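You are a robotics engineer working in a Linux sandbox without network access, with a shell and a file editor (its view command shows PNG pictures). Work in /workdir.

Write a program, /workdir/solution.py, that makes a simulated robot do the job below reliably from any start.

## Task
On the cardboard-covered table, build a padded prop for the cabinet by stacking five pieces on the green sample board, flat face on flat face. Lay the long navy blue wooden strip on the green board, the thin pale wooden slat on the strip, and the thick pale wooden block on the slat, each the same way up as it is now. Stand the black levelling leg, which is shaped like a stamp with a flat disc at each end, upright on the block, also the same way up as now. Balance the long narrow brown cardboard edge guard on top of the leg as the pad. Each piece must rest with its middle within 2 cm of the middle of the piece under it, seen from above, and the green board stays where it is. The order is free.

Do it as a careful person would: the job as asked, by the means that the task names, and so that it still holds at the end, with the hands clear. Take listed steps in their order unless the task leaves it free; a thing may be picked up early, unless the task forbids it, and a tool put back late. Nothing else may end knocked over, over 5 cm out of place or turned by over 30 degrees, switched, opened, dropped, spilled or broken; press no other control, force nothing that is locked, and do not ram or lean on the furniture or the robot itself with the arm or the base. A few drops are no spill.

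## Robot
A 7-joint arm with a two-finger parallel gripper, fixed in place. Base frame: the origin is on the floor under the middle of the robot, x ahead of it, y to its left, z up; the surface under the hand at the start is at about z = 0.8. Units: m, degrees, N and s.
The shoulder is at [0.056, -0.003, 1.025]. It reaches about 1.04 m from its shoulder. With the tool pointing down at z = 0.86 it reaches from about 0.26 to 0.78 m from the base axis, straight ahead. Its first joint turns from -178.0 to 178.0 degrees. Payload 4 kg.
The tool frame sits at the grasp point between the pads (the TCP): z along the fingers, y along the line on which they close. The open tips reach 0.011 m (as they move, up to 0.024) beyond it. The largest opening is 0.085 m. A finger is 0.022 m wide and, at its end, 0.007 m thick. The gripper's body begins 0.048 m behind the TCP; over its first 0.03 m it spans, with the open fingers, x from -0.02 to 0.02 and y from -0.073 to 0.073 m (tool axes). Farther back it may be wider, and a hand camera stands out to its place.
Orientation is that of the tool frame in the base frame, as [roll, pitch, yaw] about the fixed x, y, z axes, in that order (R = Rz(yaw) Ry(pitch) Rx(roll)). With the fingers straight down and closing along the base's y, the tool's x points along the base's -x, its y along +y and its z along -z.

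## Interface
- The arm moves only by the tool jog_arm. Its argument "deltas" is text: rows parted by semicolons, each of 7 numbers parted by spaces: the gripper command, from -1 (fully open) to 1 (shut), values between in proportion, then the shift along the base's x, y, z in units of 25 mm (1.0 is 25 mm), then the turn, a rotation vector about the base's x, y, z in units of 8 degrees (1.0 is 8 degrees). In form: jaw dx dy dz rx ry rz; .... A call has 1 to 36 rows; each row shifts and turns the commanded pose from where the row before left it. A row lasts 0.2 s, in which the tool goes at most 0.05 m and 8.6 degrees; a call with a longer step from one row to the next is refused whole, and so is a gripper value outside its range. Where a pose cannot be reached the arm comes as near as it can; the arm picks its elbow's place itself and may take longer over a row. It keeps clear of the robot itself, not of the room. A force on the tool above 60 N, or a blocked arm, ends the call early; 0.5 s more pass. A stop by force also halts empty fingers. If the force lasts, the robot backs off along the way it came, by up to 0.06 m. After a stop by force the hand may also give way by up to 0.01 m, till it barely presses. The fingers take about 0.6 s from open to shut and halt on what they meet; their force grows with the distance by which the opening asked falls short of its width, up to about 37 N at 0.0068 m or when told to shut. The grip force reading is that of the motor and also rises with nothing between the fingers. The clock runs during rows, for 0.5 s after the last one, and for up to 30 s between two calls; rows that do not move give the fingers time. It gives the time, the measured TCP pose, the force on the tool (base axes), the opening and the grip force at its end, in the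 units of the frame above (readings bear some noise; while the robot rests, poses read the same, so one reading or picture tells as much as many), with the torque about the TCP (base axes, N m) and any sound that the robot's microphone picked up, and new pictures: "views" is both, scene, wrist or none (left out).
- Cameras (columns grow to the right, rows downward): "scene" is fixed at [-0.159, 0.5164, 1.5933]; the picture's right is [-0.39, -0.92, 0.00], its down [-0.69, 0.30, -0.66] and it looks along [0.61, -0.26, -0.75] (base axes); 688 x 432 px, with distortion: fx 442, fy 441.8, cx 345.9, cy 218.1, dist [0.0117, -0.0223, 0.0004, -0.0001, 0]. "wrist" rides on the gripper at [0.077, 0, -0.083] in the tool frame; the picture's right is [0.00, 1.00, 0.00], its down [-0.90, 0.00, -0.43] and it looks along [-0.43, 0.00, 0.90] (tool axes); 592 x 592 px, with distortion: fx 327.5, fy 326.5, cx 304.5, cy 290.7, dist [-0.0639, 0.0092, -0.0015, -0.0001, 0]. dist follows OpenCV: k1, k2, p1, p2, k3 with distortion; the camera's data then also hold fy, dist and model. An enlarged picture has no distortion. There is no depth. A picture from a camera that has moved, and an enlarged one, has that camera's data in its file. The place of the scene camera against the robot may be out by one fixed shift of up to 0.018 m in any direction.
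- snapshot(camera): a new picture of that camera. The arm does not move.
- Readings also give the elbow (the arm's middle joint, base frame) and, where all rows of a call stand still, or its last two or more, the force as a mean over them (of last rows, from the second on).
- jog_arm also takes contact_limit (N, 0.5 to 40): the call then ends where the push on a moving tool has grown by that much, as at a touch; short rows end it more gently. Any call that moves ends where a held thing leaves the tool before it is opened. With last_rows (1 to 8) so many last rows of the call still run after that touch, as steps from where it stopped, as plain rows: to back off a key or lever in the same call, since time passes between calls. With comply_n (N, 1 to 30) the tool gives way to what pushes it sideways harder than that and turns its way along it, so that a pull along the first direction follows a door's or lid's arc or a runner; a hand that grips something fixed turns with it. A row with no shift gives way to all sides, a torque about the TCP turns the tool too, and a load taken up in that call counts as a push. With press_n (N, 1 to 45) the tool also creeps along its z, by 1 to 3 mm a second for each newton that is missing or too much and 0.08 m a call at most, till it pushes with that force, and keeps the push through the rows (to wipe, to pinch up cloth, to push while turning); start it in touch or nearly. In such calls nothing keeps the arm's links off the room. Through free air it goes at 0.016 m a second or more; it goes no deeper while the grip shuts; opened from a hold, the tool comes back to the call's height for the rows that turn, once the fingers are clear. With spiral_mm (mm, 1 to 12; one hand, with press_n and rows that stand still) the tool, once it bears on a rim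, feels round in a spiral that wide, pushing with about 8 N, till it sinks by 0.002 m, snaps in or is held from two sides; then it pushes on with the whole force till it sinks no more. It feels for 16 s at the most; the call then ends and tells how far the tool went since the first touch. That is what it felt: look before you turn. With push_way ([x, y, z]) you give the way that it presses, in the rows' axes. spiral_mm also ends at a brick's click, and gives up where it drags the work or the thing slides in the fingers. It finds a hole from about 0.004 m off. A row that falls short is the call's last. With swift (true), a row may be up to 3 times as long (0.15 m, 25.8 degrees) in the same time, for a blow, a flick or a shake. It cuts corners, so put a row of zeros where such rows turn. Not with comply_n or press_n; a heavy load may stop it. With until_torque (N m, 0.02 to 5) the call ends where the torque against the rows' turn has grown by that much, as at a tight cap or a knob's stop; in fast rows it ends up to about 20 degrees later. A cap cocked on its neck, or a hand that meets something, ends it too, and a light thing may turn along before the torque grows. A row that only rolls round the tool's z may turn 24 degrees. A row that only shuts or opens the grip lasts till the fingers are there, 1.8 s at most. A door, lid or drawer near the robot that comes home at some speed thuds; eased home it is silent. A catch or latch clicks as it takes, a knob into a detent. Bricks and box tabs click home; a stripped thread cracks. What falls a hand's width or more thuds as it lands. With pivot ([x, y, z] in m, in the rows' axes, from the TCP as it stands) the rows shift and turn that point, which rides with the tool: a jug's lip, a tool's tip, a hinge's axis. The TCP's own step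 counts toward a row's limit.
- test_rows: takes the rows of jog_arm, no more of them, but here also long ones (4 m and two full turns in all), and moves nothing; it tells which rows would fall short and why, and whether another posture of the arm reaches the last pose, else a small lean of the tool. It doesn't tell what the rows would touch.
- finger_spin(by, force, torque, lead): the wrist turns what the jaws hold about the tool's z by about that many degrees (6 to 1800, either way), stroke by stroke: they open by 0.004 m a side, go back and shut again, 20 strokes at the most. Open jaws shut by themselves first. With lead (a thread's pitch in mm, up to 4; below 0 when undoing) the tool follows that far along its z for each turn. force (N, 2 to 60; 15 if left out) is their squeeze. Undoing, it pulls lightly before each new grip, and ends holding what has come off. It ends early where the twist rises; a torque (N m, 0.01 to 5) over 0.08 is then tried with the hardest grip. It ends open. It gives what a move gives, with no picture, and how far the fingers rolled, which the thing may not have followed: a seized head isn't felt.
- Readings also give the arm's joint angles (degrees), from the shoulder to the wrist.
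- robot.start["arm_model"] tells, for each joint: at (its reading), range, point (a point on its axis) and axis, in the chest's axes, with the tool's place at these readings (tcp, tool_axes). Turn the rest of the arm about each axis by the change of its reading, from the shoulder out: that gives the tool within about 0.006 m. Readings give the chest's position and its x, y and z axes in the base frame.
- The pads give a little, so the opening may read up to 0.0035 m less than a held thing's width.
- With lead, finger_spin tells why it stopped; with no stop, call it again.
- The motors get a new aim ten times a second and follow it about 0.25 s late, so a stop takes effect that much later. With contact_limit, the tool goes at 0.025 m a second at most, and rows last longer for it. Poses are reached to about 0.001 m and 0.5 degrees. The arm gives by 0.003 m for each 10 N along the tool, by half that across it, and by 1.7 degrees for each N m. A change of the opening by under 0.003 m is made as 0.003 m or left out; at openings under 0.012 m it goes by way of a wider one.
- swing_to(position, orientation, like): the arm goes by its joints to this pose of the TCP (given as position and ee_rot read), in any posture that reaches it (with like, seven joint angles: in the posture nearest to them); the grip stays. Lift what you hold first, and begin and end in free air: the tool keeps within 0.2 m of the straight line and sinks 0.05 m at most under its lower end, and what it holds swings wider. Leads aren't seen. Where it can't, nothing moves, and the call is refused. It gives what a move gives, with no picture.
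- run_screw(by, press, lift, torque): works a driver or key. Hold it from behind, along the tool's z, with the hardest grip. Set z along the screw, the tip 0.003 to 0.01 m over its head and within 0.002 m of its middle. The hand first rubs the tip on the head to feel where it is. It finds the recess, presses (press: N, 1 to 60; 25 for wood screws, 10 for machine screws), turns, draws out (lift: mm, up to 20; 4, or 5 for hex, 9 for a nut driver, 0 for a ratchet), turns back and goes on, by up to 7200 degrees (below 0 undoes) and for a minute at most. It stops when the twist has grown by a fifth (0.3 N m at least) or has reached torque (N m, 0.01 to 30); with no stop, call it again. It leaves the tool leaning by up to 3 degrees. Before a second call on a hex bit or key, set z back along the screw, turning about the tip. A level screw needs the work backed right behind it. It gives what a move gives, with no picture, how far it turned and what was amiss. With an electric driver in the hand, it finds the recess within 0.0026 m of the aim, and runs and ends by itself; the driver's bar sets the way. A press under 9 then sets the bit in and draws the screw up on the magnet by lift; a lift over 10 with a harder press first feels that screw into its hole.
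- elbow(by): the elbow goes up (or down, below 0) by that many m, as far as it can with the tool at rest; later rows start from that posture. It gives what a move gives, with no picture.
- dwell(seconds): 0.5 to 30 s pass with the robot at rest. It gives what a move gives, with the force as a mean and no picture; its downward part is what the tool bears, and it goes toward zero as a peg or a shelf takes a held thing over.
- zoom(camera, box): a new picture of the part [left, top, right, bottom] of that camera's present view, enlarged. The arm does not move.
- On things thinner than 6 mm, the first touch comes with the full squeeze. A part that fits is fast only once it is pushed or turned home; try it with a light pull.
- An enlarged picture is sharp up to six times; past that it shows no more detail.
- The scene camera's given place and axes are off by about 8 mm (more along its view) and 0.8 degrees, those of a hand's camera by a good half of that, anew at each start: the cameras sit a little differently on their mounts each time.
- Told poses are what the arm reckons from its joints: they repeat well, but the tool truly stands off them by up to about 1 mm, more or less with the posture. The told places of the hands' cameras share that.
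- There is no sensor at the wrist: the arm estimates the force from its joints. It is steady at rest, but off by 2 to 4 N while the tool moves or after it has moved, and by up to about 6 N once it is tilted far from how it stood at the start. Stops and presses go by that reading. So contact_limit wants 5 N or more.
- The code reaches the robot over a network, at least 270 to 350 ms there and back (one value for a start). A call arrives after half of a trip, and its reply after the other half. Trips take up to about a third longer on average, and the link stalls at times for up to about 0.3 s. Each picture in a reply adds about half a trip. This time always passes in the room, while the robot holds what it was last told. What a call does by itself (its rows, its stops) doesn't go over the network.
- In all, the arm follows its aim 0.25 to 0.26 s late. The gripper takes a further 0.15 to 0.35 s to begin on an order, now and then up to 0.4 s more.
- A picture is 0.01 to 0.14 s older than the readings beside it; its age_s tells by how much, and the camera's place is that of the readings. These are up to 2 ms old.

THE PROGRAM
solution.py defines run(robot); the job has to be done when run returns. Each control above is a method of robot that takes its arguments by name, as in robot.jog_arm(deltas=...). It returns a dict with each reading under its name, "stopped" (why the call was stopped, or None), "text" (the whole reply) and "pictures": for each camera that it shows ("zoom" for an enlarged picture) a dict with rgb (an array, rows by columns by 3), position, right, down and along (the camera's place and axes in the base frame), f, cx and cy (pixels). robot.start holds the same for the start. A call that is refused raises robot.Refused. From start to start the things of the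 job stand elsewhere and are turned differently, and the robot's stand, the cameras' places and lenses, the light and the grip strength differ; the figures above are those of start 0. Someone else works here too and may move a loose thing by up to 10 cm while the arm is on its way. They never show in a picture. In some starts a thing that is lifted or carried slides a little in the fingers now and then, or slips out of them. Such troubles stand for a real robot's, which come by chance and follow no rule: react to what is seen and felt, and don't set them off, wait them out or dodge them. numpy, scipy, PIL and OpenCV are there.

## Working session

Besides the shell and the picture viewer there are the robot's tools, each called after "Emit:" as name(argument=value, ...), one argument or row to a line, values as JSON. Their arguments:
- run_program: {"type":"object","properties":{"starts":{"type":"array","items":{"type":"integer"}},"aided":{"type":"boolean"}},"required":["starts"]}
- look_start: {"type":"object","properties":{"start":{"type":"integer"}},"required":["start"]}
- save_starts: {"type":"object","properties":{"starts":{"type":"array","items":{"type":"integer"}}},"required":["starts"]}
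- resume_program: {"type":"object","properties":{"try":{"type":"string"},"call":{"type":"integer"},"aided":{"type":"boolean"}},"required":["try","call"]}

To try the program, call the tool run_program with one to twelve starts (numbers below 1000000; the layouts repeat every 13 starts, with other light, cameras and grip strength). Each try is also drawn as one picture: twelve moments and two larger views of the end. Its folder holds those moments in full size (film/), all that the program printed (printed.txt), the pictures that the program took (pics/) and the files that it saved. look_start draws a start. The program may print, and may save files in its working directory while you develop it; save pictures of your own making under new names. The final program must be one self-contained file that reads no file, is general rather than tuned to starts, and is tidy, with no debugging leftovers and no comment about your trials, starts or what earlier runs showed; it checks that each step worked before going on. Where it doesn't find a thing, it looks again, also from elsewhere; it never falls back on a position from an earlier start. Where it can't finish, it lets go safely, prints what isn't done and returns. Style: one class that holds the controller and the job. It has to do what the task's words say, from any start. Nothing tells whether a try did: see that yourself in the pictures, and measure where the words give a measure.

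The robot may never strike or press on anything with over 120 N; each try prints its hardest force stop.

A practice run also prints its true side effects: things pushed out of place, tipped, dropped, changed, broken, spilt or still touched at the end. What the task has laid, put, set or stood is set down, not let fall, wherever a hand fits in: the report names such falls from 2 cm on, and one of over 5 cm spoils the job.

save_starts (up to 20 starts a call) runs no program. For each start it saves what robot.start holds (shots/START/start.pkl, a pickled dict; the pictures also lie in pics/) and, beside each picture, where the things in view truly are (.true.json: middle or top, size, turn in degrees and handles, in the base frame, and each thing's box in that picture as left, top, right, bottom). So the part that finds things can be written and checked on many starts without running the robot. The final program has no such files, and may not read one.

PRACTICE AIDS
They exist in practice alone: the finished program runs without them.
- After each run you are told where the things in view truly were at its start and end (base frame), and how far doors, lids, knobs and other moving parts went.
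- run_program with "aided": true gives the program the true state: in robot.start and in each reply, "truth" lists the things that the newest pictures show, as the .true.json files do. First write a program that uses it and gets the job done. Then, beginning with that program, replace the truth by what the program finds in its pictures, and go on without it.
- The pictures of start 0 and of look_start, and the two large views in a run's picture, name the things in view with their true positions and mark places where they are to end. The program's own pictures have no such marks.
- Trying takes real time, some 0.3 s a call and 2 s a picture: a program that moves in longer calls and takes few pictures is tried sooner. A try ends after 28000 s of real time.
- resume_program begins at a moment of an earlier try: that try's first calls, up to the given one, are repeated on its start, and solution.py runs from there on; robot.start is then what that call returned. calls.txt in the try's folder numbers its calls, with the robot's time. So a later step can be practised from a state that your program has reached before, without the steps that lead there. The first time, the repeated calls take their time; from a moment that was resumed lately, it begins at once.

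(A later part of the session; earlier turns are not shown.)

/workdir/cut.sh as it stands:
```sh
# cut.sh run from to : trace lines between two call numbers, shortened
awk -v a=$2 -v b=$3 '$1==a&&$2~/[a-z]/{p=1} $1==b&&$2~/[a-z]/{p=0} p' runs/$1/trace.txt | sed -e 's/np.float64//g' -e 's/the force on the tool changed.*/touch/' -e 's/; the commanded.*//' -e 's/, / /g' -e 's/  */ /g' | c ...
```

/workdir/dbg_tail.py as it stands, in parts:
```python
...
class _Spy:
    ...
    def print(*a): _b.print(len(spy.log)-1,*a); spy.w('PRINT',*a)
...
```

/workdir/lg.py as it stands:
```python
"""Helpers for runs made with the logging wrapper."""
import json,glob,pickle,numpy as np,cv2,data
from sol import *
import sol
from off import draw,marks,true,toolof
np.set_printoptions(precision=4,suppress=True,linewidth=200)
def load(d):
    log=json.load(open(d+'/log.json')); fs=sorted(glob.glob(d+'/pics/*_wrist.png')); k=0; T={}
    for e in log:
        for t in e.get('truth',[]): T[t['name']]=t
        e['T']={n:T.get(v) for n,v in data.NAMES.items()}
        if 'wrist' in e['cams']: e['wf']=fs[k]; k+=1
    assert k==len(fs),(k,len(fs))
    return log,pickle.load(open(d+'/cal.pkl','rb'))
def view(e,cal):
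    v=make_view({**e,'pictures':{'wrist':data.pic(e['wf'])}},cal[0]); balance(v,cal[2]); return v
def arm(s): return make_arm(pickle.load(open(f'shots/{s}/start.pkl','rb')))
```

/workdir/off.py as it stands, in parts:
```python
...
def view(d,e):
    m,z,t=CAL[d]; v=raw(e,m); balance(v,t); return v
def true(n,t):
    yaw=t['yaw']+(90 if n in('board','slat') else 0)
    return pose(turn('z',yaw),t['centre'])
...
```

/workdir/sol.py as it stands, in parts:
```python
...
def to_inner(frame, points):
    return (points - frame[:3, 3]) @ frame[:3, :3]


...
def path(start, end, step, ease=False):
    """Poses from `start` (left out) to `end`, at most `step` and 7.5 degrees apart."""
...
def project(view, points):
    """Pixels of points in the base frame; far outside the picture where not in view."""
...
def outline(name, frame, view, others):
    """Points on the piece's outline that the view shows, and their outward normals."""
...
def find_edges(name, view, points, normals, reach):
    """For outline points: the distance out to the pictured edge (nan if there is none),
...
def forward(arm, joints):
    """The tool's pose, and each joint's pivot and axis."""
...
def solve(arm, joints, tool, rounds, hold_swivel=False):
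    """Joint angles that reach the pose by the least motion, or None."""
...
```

View /workdir/runs/011_start5/film.png

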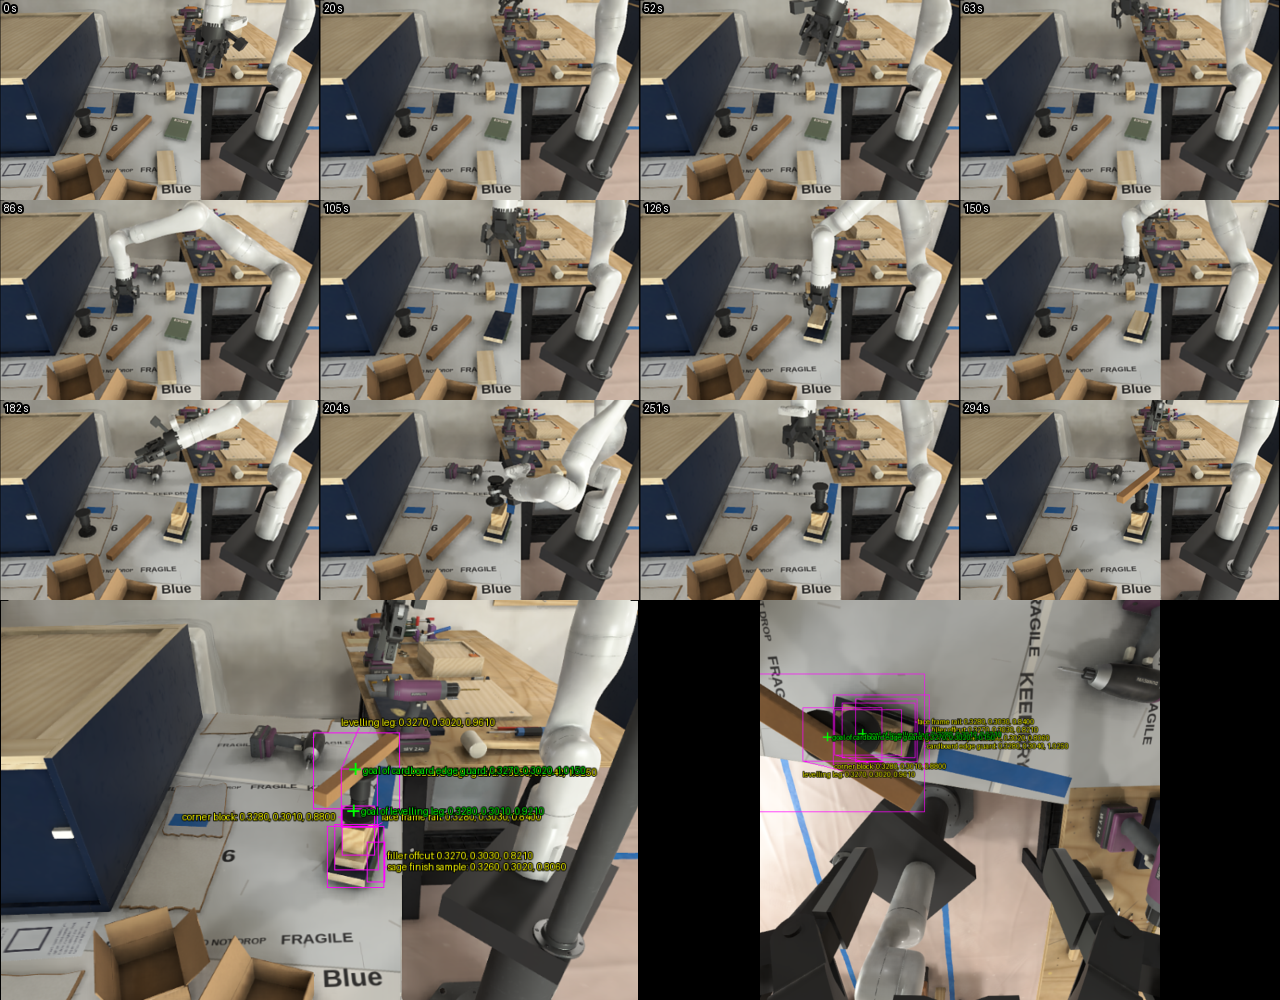

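```bash
cd /workdir && python3 -c "
import pickle,json
for s in (0,5,18):
    r=pickle.load(open(f'shots/{s}/start.pkl','rb'))
    print(s,r['pictures']['scene']['position'],r['pictures']['scene']['along'],r['chest position'], r['arm_model']['point'][:2])
print(r.keys()); print(r['text'] if 'text' in r else '')
"; cat runs/011_start5/calls.txt | sed -n 68,76p | cut -c1-400
```

```text
0 [-0.159   0.5164  1.5933] [ 0.6084 -0.2614 -0.7494] [-0.0001, -0.0001, 1.0249] [[0.06, 0.0, -0.1284], [0.0559, -0.0035, 0.0]]
5 [-0.1039  0.8722  1.4204] [ 0.5666 -0.6126 -0.5511] [0.0, -0.0002, 1.0247] [[0.06, 0.0, -0.1284], [0.0648, -0.0024, 0.0]]
18 [0.9251 0.2456 1.6578] [-0.5872  0.0651 -0.8069] [0.0, 0.0, 1.0248] [[0.06, 0.0, -0.1284], [0.0653, 0.0006, 0.0]]
dict_keys(['stopped', 'text', 'time', 'position', 'ee_rot', 'ft_force', 'wrist_torque', 'grip_width', 'grasp_force', 'joint angles', 'elbow', 'chest position', 'chest axes', 'pictures', 'arm_model'])
time: 0.0
position: [0.0456, 0.4281, 1.1019]
ee_rot: [-180.0, -0.1, 179.9]
ft_force: [0.0, 0.0, 0.0]
wrist_torque: [0.0, 0.0, 0.0]
grip_width: 0.0852
grasp_force: 0.1
joint angles: [96.3, 15.7, 6.4, 77.7, -1.8, 86.7, 89.9]
elbow: [0.053, 0.114, 1.4299]
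chest position: [0.0, 0.0, 1.0248]
chest axes: [[1.0, 0.0004, 0.0], [-0.0004, 1.0, 0.0], [0.0, 0.0, 1.0]]
68 205.5 s jog_arm
69 207.0 s jog_arm
70 212.3 s jog_arm
71 214.2 s jog_arm
72 216.0 s jog_arm
73 217.6 s jog_arm
74 219.5 s jog_arm
75 234.6 s swing_to
76 238.7 s jog_arm
```

```bash
cd /workdir && python3 -c "
import cv2,glob,numpy as np
fs=[glob.glob(f'shots/{s}/pics/*scene.png')[0] for s in (0,5,18,1,2,3)]
im=[cv2.resize(cv2.imread(f),(640,400)) for f in fs]
cv2.imwrite('v/sc.png',np.vstack([np.hstack(im[i:i+2]) for i in (0,2,4)]))
"
```

```text
(no output)
```

View /workdir/v/sc.png

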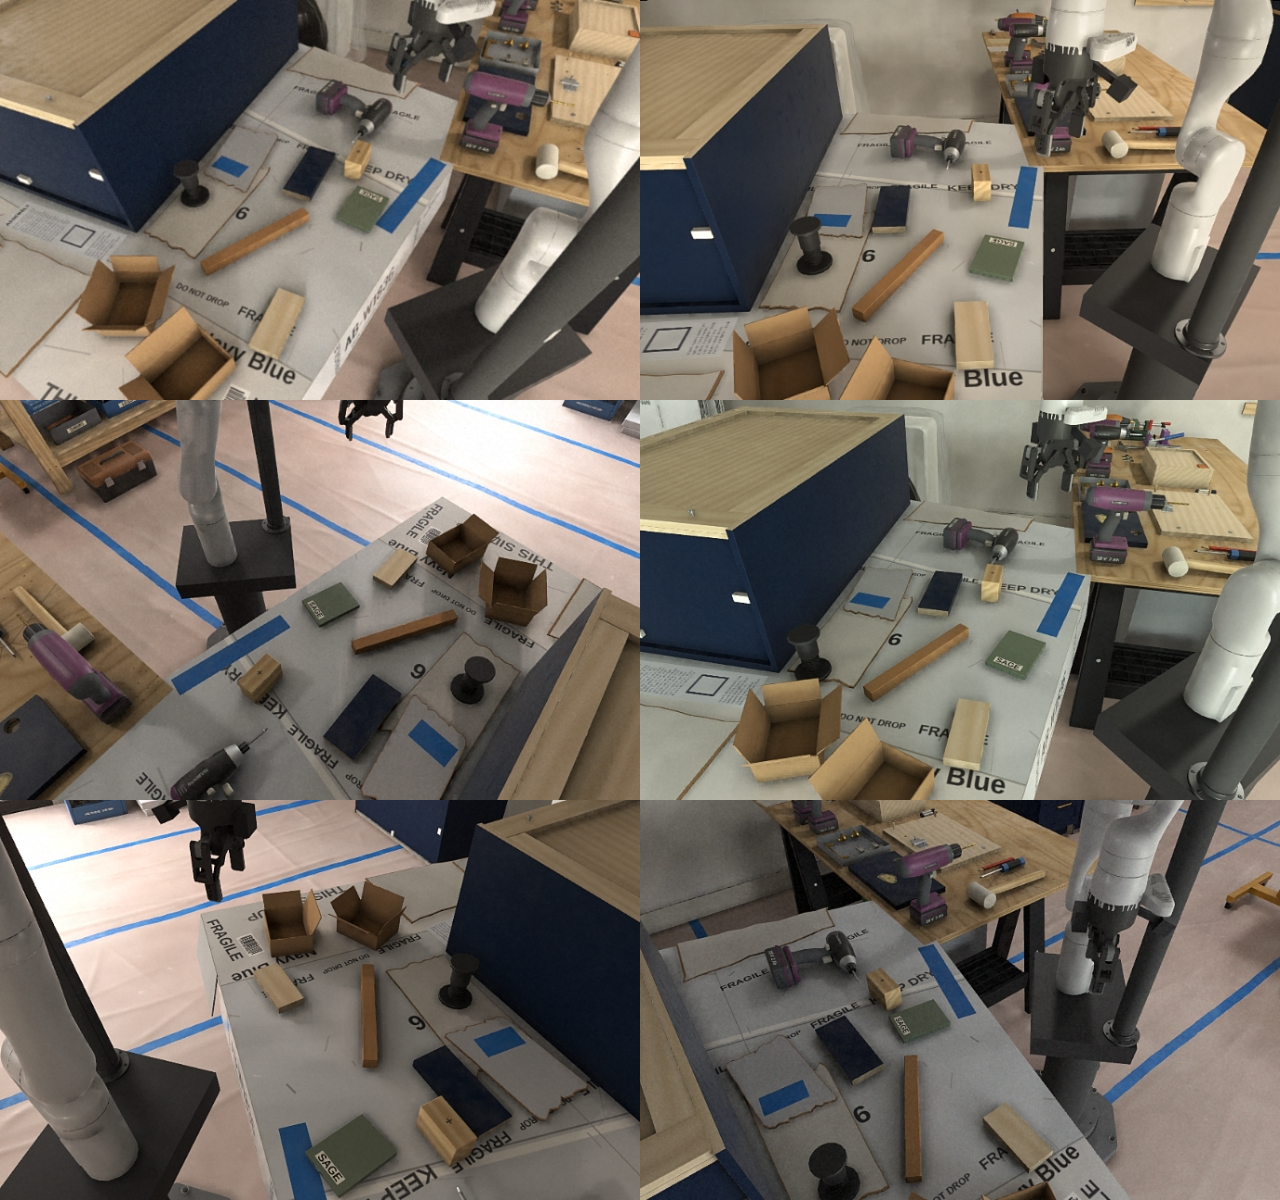

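View /workdir/runs/011_start5/film/09_204s.png

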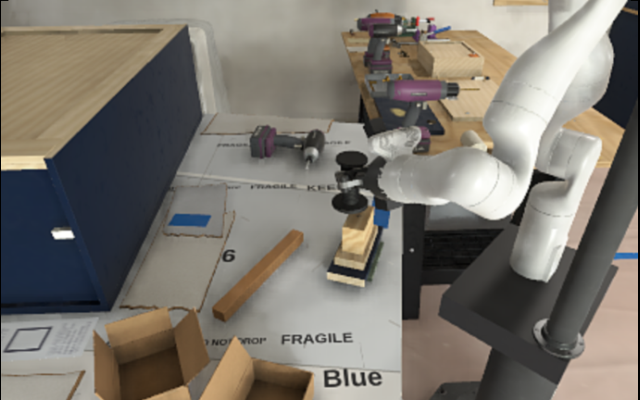

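```bash
cd /workdir && cat > tri.py <<'E'
import pickle,numpy as np,cv2
np.set_printoptions(precision=3,suppress=True)
def ray(s,u,v):
    p=pickle.load(open(f'shots/{s}/start.pkl','rb'))['pictures']['scene']; h,w=p['rgb'].shape[:2]
    u*=w/640; v*=h/400
    d=np.array(p['along'])+(u-p['cx'])/p['f']*np.array(p['right'])+(v-p['cy'])/p['f']*np.array(p['down'])
    return np.array(p['position']),d/np.linalg.norm(d)
def tri(obs):
    A=0;b=0
    R=[ray(*o) for o in obs]
    for o,d in R:
        P=np.eye(3)-np.outer(d,d); A=A+P; b=b+P@o
    x=np.linalg.solve(A,b); return x,[round(float(np.linalg.norm(np.cross(x-o,d))),3) for o,d in R]
print('foot',tri([(5,560,338),(18,275,122),(3,478,232),(2,110,268),(1,580,385)]))
# the mast's edges higher up
for s,a,b in [(5,(560,330),(635,130)),(18,(275,115),(256,0)),(3,(484,215),(570,0)),(2,(100,240),(10,60))]:
    o,d1=ray(s,*a); _,d2=ray(s,*b); n=np.cross(d1,d2); n/=np.linalg.norm(n); print(s,n,n@o)
E
python3 tri.py; python3 - <<'E'
import sys; sys.path.insert(0,'/workdir')
from lg import *
A=arm(5)
for J in ([100,33,0,104,-129,-91,35],[100,33,-2,103,-129,-93,35],[93,34,4,113,-122,-79,31],[95,31,-1,83,-124,-103,56],[83,16,-2,62,3,95,-22]):
    t,p,a=forward(A,np.radians(J)); print(J,t[:3,3]); print(p[1:])
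E
```

```text
foot (array([-0.058,  0.177,  0.752]), [0.007, 0.029, 0.013, 0.021, 0.006])
5 [-0.994 -0.105  0.037] 0.06360508855282913
18 [-0.068  0.997  0.032] 0.23476369915236123
3 [-0.934  0.357 -0.017] 0.09130545764760228
2 [ 0.631  0.775 -0.015] 0.08302252747164504
[100, 33, 0, 104, -129, -91, 35] [0.2443 0.3346 1.0189]
[[ 0.0653  0.0008  1.0247]
 [ 0.0516  0.1147  1.2012]
 [ 0.0254  0.2264  1.3775]
 [-0.0056  0.3653  1.225 ]
 [-0.018   0.4365  1.1477]
 [ 0.124   0.3815  1.078 ]]
[100, 33, -2, 103, -129, -93, 35] [0.2345 0.3384 1.0239]
[[ 0.0653  0.0008  1.0247]
 [ 0.0516  0.1147  1.2012]
 [ 0.0254  0.2262  1.3777]
 [-0.0129  0.3662  1.2279]
 [-0.0292  0.4381  1.1518]
 [ 0.1136  0.3842  1.0826]]
[93, 34, 4, 113, -122, -79, 31] [0.3203 0.3031 0.9827]
[[0.0654 0.0001 1.0247]
 [0.0655 0.1179 1.1992]
 [0.0529 0.2354 1.3732]
 [0.054  0.3491 1.1984]
 [0.0579 0.407  1.1098]
 [0.1999 0.3509 1.041 ]]
[95, 31, -1, 83, -124, -103, 56] [0.2708 0.3951 1.1299]
[[0.0653 0.0003 1.0247]
 [0.0622 0.1088 1.2051]
 [0.0463 0.2161 1.3854]
 [0.0198 0.4048 1.3006]
 [0.0096 0.501  1.2577]
 [0.1511 0.4438 1.1886]]
[83, 16, -2, 62, 3, 95, -22] [0.1169 0.4572 1.1877]
[[ 0.0653 -0.0008  1.0247]
 [ 0.0787  0.0559  1.227 ]
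 [ 0.0794  0.1141  1.4292]
 [ 0.0914  0.3177  1.4726]
 [ 0.1006  0.4209  1.4946]
 [ 0.1093  0.4405  1.3285]]
```

```bash
cd /workdir && python3 - <<'E'
import glob,json,numpy as np,data
for s in range(40):
    T={}
    for f in glob.glob(f'shots/{s}/pics/*.true.json'):
        j=json.load(open(f)); j=j if isinstance(j,list) else j.get('things',j)
        for t in j: T[t['name']]=t
    o=[]
    for n,v in data.NAMES.items():
        if v in T:
            c=np.array(T[v]['centre'])-[0.06,0,0]; o.append(f"{n} {np.degrees(np.arctan2(c[1],c[0])):.0f}/{np.hypot(*c[:2]):.2f}")
    print(s,*o)
E
sh cut.sh 011_start20 71 100
```

```text
0 board 26/0.38 strip 26/0.56 slat 74/0.48 block 13/0.49 leg 45/0.76 guard 52/0.55
1 board 45/0.40 strip 28/0.64 slat 71/0.52 block 20/0.54 leg 55/0.82 guard 51/0.60
2 board 12/0.42 strip 24/0.63 slat 68/0.45 block 16/0.57 leg 43/0.74 guard 47/0.55
3 board 34/0.45 strip 35/0.63 slat 76/0.54 block 21/0.51 leg 57/0.79 guard 56/0.61
4 board 37/0.35 strip 26/0.62 slat 74/0.48 block 31/0.51 leg 44/0.74 guard 52/0.55
5 board 49/0.40 strip 30/0.66 slat 71/0.52 block 15/0.48 leg 47/0.78 guard 51/0.60
6 board -8/0.52 strip 4/0.70 slat 41/0.37 block -0/0.64 leg 36/0.69 guard 25/0.53
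7 board 49/0.39 strip 28/0.60 slat 74/0.48 block 20/0.51 leg 53/0.75 guard 52/0.55
8 board 48/0.40 strip 31/0.65 slat 76/0.54 block 24/0.43 leg 49/0.80 guard 56/0.61
9 board 35/0.36 strip 25/0.62 slat 74/0.48 block 18/0.45 leg 56/0.75 guard 48/0.53
10 board 38/0.42 strip 33/0.65 slat 76/0.54 block 21/0.47 leg 57/0.77 guard 54/0.62
11 board 40/0.42 strip 27/0.67 slat 71/0.52 block 21/0.60 leg 50/0.77 guard 47/0.61
12 board 47/0.36 strip 28/0.57 slat 74/0.48 block 29/0.46 leg 49/0.73 guard 52/0.55
13 board 26/0.38 strip 26/0.56 slat 74/0.48 block 13/0.49 leg 45/0.76 guard 52/0.55
14 board 45/0.40 strip 28/0.64 slat 71/0.52 block 20/0.54 leg 55/0.82 guard 51/0.60
15 board 12/0.42 strip 24/0.63 slat 68/0.45 block 16/0.57 leg 43/0.74 guard 47/0.55
16 board 34/0.45 strip 35/0.63 slat 76/0.54 block 21/0.51 leg 57/0.79 guard 56/0.61
17 board 37/0.35 strip 26/0.62 slat 74/0.48 block 31/0.51 leg 44/0.74 guard 52/0.55
18 board 49/0.40 strip 30/0.66 slat 71/0.52 block 15/0.48 leg 47/0.78 guard 51/0.60
19 board -8/0.52 strip 4/0.70 slat 41/0.37 block -0/0.64 leg 36/0.69 guard 25/0.53
20 board 49/0.39 strip 28/0.60 slat 74/0.48 block 20/0.51 leg 53/0.75 guard 52/0.55
21 board 48/0.40 strip 31/0.65 slat 76/0.54 block 24/0.43 leg 49/0.80 guard 56/0.61
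22 board 35/0.36 strip 25/0.62 slat 74/0.48 block 18/0.45 leg 56/0.75 guard 48/0.53
23 board 38/0.42 strip 33/0.65 slat 76/0.54 block 21/0.47 leg 57/0.77 guard 54/0.62
24 board 40/0.42 strip 27/0.67 slat 71/0.52 block 21/0.60 leg 50/0.77 guard 47/0.61
25 board 47/0.36 strip 28/0.57 slat 74/0.48 block 29/0.46 leg 49/0.73 guard 52/0.55
26 board 26/0.38 strip 26/0.56 slat 74/0.48 block 13/0.49 leg 45/0.76 guard 52/0.55
27 board 45/0.40 strip 28/0.64 slat 71/0.52 block 20/0.54 leg 55/0.82 guard 51/0.60
28 board 12/0.42 strip 24/0.63 slat 68/0.45 block 16/0.57 leg 43/0.74 guard 47/0.55
29 board 34/0.45 strip 35/0.63 slat 76/0.54 block 21/0.51 leg 57/0.79 guard 56/0.61
30 board 37/0.35 strip 26/0.62 slat 74/0.48 block 31/0.51 leg 44/0.74 guard 52/0.55
31 board 49/0.40 strip 30/0.66 slat 71/0.52 block 15/0.48 leg 47/0.78 guard 51/0.60
32 board -8/0.52 strip 4/0.70 slat 41/0.37 block -0/0.64 leg 36/0.69 guard 25/0.53
33 board 49/0.39 strip 28/0.60 slat 74/0.48 block 20/0.51 leg 53/0.75 guard 52/0.55
34 board 48/0.40 strip 31/0.65 slat 76/0.54 block 24/0.43 leg 49/0.80 guard 56/0.61
35 board 35/0.36 strip 25/0.62 slat 74/0.48 block 18/0.45 leg 56/0.75 guard 48/0.53
36 board 38/0.42 strip 33/0.65 slat 76/0.54 block 21/0.47 leg 57/0.77 guard 54/0.62
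37 board 40/0.42 strip 27/0.67 slat 71/0.52 block 21/0.60 leg 50/0.77 guard 47/0.61
38 board 47/0.36 strip 28/0.57 slat 74/0.48 block 29/0.46 leg 49/0.73 guard 52/0.55
39 board 26/0.38 strip 26/0.56 slat 74/0.48 block 13/0.49 leg 45/0.76 guard 52/0.55
71 pick/swing/rise 218.4 [0.2616 0.4027 1.1307] [-179.8 -66.1 -14.1] J [91 28 -12 89 -118 -102 54] F [-0.3 -2.5 1.2] 0.0848 0.2 
72 pick/swing 229.5 [0.3507 0.3689 1.1398] [179.8 -0.3 102.9] J [53 22 2 62 -1 96 52] F [0.0 1.1 -0.6] 0.0848 0.0 
73 pick/set_opening 231.2 [0.3505 0.3691 1.1399] [179.7 0.2 102.9] J [53 22 2 62 -1 96 52] F [-0.5 0.4 -0.5] 0.054 0.0 
74 pick/move 234.0 [0.4058 0.413 0.9248] [-179.3 -12.2 102.9] J [42 33 -3 86 -11 56 64] F [0.5 1.6 -0.9] 0.054 0.1 PIC
 fit1 guard m0.95/1.00 s10/10 at [0.3996 0.4355 0.812 ] tilt 0.2 moved [-0.3 -0.5 0.8] err [ 0.6 0.5 -1. ] 0
75 pick/move 235.9 [0.4027 0.4239 0.8677] [-179.7 -12.2 103.0] J [43 38 -4 89 -11 47 65] F [1.6 1.1 -1.4] 0.054 0.1 PIC
 fit1 guard m0.00/0.00 s0/0 at [0.3996 0.4355 0.812 ] tilt 0.2 moved [0. 0. 0.] err [-41.4 54.5 -1. ] 0
76 pick/move 237.5 [0.4028 0.4241 0.8678] [-179.8 -11.7 103.0] J [43 38 -3 89 -11 48 64] F [1.3 0.8 -1.9] 0.054 0.0 
77 pick 240.0 [0.4014 0.428 0.8477] [179.8 -12.3 103.1] J [43 40 -4 90 -11 44 64] F [-0.1 -0.2 0.1] 0.054 0.0 stopped in row 8: touch
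PRINT Looking again: the fingers met something on the way to the guard.
78 clear_hand 242.5 [0.4046 0.4137 0.9165] [179.8 -12.3 103.1] J [41 33 -4 87 -10 53 64] F [0.8 1.1 -4.5] 0.054 0.0 
79 take_stock/tour/swing/rise 245.2 [0.3607 0.3608 1.1402] [-179.8 -0.1 103.0] J [50 22 -1 62 0 96 53] F [-0.1 0.7 -2.0] 0.054 0.0 
80 take_stock/tour/swing 250.4 [0.2017 0.3931 1.1905] [179.8 -21.5 50.4] J [73 0 -4 84 10 77 -28] F [1.1 -0.3 -0.1] 0.054 0.0 
81 take_stock/tour 251.8 [0.2012 0.3944 1.1893] [-179.7 -21.7 50.1] J [73 0 -4 84 10 76 -27] F [0.5 -0.6 -0.2] 0.0848 0.0 PIC
82 take_stock/tour 254.3 [0.3283 0.3217 1.1902] [179.8 -21.4 50.0] J [59 -1 8 85 0 75 0] F [-1.5 1.8 -0.1] 0.0848 0.0 PIC
83 take_stock/tour 256.8 [0.4218 0.2102 1.1896] [-179.8 -21.6 50.4] J [45 0 22 85 -10 77 28] F [0.4 0.8 -0.5] 0.0848 0.0 PIC
 fit3 leg m0.98/0.99 s80/81 at [0.3125 0.2935 0.9605] tilt 0.1 moved [ 1.1 0.7 -0.4] err [ 0.5 0.5 -0.5] 0
 fit3 block m0.63/0.81 s41/63 at [0.3131 0.2934 0.8799] tilt 0.1 moved [ 0.4 0.9 -0.4] err [ 0.1 1.4 -0.1] 0
 fit3 slat m0.97/0.98 s74/75 at [0.3127 0.2942 0.8406] tilt 0.0 moved [ 0.6 1.2 -0.4] err [0.7 1.2 0.6] 90
 fit3 strip m0.65/0.76 s91/94 at [0.3138 0.2939 0.8217] tilt 0.0 moved [1.2 0.6 0.6] err [1.8 0.9 0.7] 0
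 fit3 guard m0.00/0.00 s0/47 at [0.3996 0.4355 0.812 ] tilt 0.2 moved [0. 0. 0.] err [-41.4 54.5 -1. ] 0
 fit3 board m0.75/0.82 s40/51 at [0.3128 0.293 0.8054] tilt 0.0 moved [0.3 0.6 0.5] err [ 0.8 1. -0.6] 0
 fit3 guard m0.00/0.00 s0/47 at [0.3996 0.4355 0.812 ] tilt 0.2 moved [0. 0. 0.] err [-41.4 54.5 -1. ] 0
 fit3 guard m0.92/0.99 s51/55 at [0.4414 0.3821 0.8129] tilt 0.1 moved [-1.9 -0.6 -2.2] err [ 0.4 1.1 -0.1] 0
 fit3 guard m0.13/0.80 s7/53 at [0.4357 0.4048 0.8133] tilt 0.1 moved [ 0.4 -9.9 -1.7] err [-5.3 23.8 0.3] 0
 fit3 guard m0.05/0.79 s2/49 at [0.4468 0.3594 0.8135] tilt 0.1 moved [-0.4 8.7 -1.6] err [ 5.8 -21.6 0.5] 0
PLAN guard: guard(r0.53 yaw60 lean36 > r0.38 yaw54 lean36 z1.012 up0.03 c0.1/0.3)
84 pick/swing 260.7 [0.3987 0.3269 1.14] [-180.0 0.3 103.7] J [43 22 -1 61 1 97 59] F [0.5 -0.3 -1.4] 0.0848 0.0 
85 pick/set_opening 262.6 [0.3987 0.3266 1.1399] [-179.9 0.2 104.1] J [43 22 -2 61 1 96 60] F [0.7 -0.3 -1.5] 0.054 0.0 
86 pick/move 265.4 [0.4574 0.3131 0.9098] [180.0 -36.0 103.3] J [9 34 -12 100 -39 50 111] F [-0.1 1.0 -0.5] 0.054 0.1 PIC
 fit1 guard m0.95/1.00 s10/10 at [0.4411 0.3817 0.8128] tilt 0.1 moved [-0.3 -0.4 -0.1] err [ 0.1 0.7 -0.2] 0
87 pick/move 267.5 [0.4499 0.3479 0.8617] [179.9 -36.0 104.4] J [12 40 -14 101 -41 42 113] F [1.0 -0.4 0.9] 0.054 0.1 PIC
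 fit1 guard m0.88/1.00 s4/4 at [0.4416 0.3808 0.8134] tilt 0.1 moved [ 0.4 -0.9 0.5] err [ 0.6 -0.2 0.4] 0
88 pick/move 269.0 [0.4504 0.3471 0.8617] [179.9 -36.0 103.7] J [12 40 -15 101 -42 42 113] F [1.0 0.6 -0.1] 0.054 0.1 
89 pick 272.1 [0.4437 0.3687 0.8301] [-180.0 -36.0 104.2] J [14 44 -16 101 -43 37 114] F [1.5 0.4 1.9] 0.054 0.1 
90 pick/set_opening 273.8 [0.4438 0.3686 0.8303] [-180.0 -36.0 104.2] J [13 44 -16 101 -43 37 114] F [1.6 0.2 1.8] 0.026 38.7 PIC
 held1 True guard m0.87/1.00 s3/3 at [0.4398 0.3868 0.8074] tilt 0.3 moved [-1. 6.2 -6. ] err [-1.2 5.8 -5.6] 0
91 carry/move 277.1 [0.444 0.3688 1.0705] [179.9 -36.0 104.2] J [16 24 -11 83 -33 68 89] F [0.2 0.2 -2.9] 0.026 39.0 PIC
 held1 True guard m0.50/0.92 s2/3 at [0.4399 0.3888 1.0456] tilt 0.2 moved [-0.1 1.8 -2. ] err [-1.1 7.8 -7.4] 0
PLAN guard: guard(r0.53 yaw60 lean36 > r0.37 yaw55 lean36 z1.012 up0.03 c0.1/0.3)
92 carry/move 278.8 [0.4439 0.3685 1.1002] [-180.0 -36.0 104.2] J [17 23 -11 79 -32 73 86] F [1.1 2.1 -2.5] 0.026 39.2 PIC
 held15 False guard m0.00/0.76 s0/3 at [0.4398 0.3885 1.0753] tilt 0.2 moved [0. 0. 0.] err [-1.2 7.5 -7.7] 0
93 carry/move 281.4 [0.3159 0.2733 1.101] [179.8 -35.7 102.2] J [8 2 -11 106 -37 72 96] F [1.9 0.3 -1.4] 0.026 38.4 PIC
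 held1 True guard m0.87/0.99 s3/3 at [0.3124 0.2938 1.0756] tilt 0.2 moved [-0.2 0.5 -0.4] err [-0.6 7.8 -8.4] 0
94 lower/move 283.0 [0.3159 0.2729 1.0748] [-180.0 -35.8 102.2] J [8 3 -11 110 -38 68 99] F [0.7 0.1 -0.3] 0.026 38.7 
95 lower 288.6 [0.3166 0.2735 1.0422] [-179.9 -36.1 102.2] J [8 5 -11 114 -40 63 103] F [-0.2 1.1 3.4] 0.026 38.9 
PRINT Looking again: there is nothing under the guard.
96 clear_hand 289.9 [0.3162 0.273 1.0699] [179.9 -35.8 102.3] J [8 3 -11 110 -38 68 99] F [1.0 0.3 -3.5] 0.026 38.8 
97 clear_hand 292.6 [0.4447 0.3699 1.0705] [-179.9 -36.0 104.1] J [18 24 -10 82 -34 69 89] F [0.6 -0.6 -0.8] 0.026 38.9 
98 clear_hand 295.4 [0.444 0.369 0.8884] [-179.8 -36.0 103.6] J [15 37 -13 99 -41 44 108] F [2.6 1.2 0.7] 0.026 39.1 
99 clear_hand 303.0 [0.445 0.3693 0.8302] [-179.9 -36.1 103.6] J [14 44 -16 101 -43 37 114] F [0.6 1.3 -0.2] 0.026 39.3 stopped in row 33: touch
```

```bash
cd /workdir && cat off.py | sed -n 1,60p; python3 - <<'E'
from lg import *
L,cal=load('runs/011_start20')
ims=[]
for n in (90,91):
    e=L[n]; v=view(e,cal); T=true('guard',e['T']['guard']); print(e['T']['guard'])
    p,nm=outline('guard',T,v,{}); off,px=find_edges('guard',v,p,nm,0.004)
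    loc=to_inner(T,p); print(np.c_[loc*1000,off*1000][::3].round(1))
    im=v.rgb.copy()
    for u,w in project(v,p): cv2.circle(im,(int(round(u)),int(round(w))),1,(0,255,0),-1)
    ims.append(im)
cv2.imwrite('v/g.png',np.hstack(ims)[...,::-1])
E
```

```text
import data,prep,pickle,os,numpy as np,cv2
from sol import *
np.set_printoptions(precision=4,suppress=True,linewidth=200)
RUNS=prep.RUNS
def toolof(e): return pose(Rotation.from_euler('xyz',e['ee_rot'],degrees=True).as_matrix(),e['position'])
def raw(e,m=np.eye(4)): return make_view({**e,'pictures':{'wrist':data.pic(e['wf'])}},m)
CAL=pickle.load(open('cal2.pkl','rb')) if os.path.exists('cal2.pkl') else {}
def view(d,e):
    m,z,t=CAL[d]; v=raw(e,m); balance(v,t); return v
def true(n,t):
    yaw=t['yaw']+(90 if n in('board','slat') else 0)
    return pose(turn('z',yaw),t['centre'])
def flat(n,t): return t is not None and abs(t['tilt']-(90 if n=='slat' else 0))<2
def draw(v,items,im=None,col=(0,255,0)):
    im=v.rgb[:,:,::-1].copy() if im is None else im
    for n,T in items:
        for p in PIECES[n].parts:
            c=project(v,to_outer(T,p.corners))
            for a,b in p.edges[:,:2]:
                if min(c[a].min(),c[b].min())>-900: cv2.line(im,tuple((c[a]*16).astype(int)),tuple((c[b]*16).astype(int)),col,1,cv2.LINE_AA,4)
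    return im
if __name__=='__main__':
    for d in RUNS:
        V=[raw(e) for e in data.run(d) if e['tag']=='survey']
        m,z=calibrate(V,0.8); t=table_tint(V); CAL[d]=(m,z,t); print(d,m[:3,3]*1000,np.degrees(rotation_vector(m[:3,:3])),z,t)
    CAL['runs/006_start5']=CAL['runs/005_start5']
    pickle.dump(CAL,open('cal2.pkl','wb'))
def marks(n,T,v,others,im=None,reach=0.002):
    im=cv2.convertScaleAbs(v.rgb[:,:,::-1],alpha=1.4) if im is None else im
    p,nr=outline(n,T,v,others)
    if len(p):
        o,px=find_edges(n,v,p,nr,reach)
        for u,oo,q in zip(project(v,p),o,px):
            cv2.circle(im,tuple(np.round(u).astype(int)),2,(0,0,255) if np.isnan(oo) else (0,255,0) if abs(oo)<2*(0.0004+0.6*q) else (0,255,255),-1)
    return im
{'name': 'cardboard edge guard', 'centre': [0.441, 0.381, 0.813], 'size': [0.27, 0.028, 0.026], 'yaw': -76.0, 'tilt': 0, 'foot_top_z': [0.8, 0.826]}
[[-133.   -14.    13.    -1.9]
 [-120.9  -14.    13.    -1.5]
 [-108.8  -14.    13.    -1.4]
 [ -96.7  -14.    13.    -1.4]
 [ -84.6  -14.    13.    -1.4]
 [ -72.5  -14.    13.    -1.3]
 [ -60.4  -14.    13.    -1.4]
 [ -48.4  -14.    13.    -1.3]
 [ -36.3  -14.    13.    -1.2]
 [ -24.2  -14.    13.    -1.2]
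 [ -16.1   14.    13.    -0.3]
 [ -28.2   14.    13.    -0.4]
 [ -40.3   14.    13.    -0.3]
 [ -52.4   14.    13.    -0.5]
 [ -64.5   14.    13.    -0.4]
 [ -76.6   14.    13.    -0.5]
 [ -88.7   14.    13.    -0.4]
 [-100.7   14.    13.    -0.4]
 [-112.8   14.    13.    -0.1]
 [-124.9   14.    13.    -0.1]
 [-135.    12.    13.    -0.3]
 [-135.    -0.    13.    -0.3]
 [-135.   -12.    13.     nan]]
{'name': 'cardboard edge guard', 'centre': [0.441, 0.381, 1.053], 'size': [0.27, 0.028, 0.026], 'yaw': -76.0, 'tilt': 0, 'foot_top_z': [1.04, 1.066]}
[[-133.   -14.    13.    -1.9]
 [-120.9  -14.    13.    -1.8]
 [-108.8  -14.    13.    -1.8]
 [ -96.7  -14.    13.    -1.8]
 [ -84.6  -14.    13.    -1.7]
 [ -72.5  -14.    13.    -1.7]
 [ -60.4  -14.    13.    -1.8]
 [ -48.4  -14.    13.    -2. ]
 [ -36.3  -14.    13.    -1.9]
 [ -24.2  -14.    13.    -1.9]
 [ -16.1   14.    13.     0.1]
 [ -28.2   14.    13.     0.1]
 [ -40.3   14.    13.     0.2]
 [ -52.4   14.    13.     0.2]
 [ -64.5   14.    13.     0.2]
 [ -76.6   14.    13.     0.2]
 [ -88.7   14.    13.     0.3]
 [-100.7   14.    13.     0.3]
 [-112.8   14.    13.    -0. ]
 [-124.9   14.    13.     2.1]
 [-135.    12.    13.     nan]
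 [-135.    -0.    13.     0.4]
 [-135.   -12.    13.    -0.8]]
```

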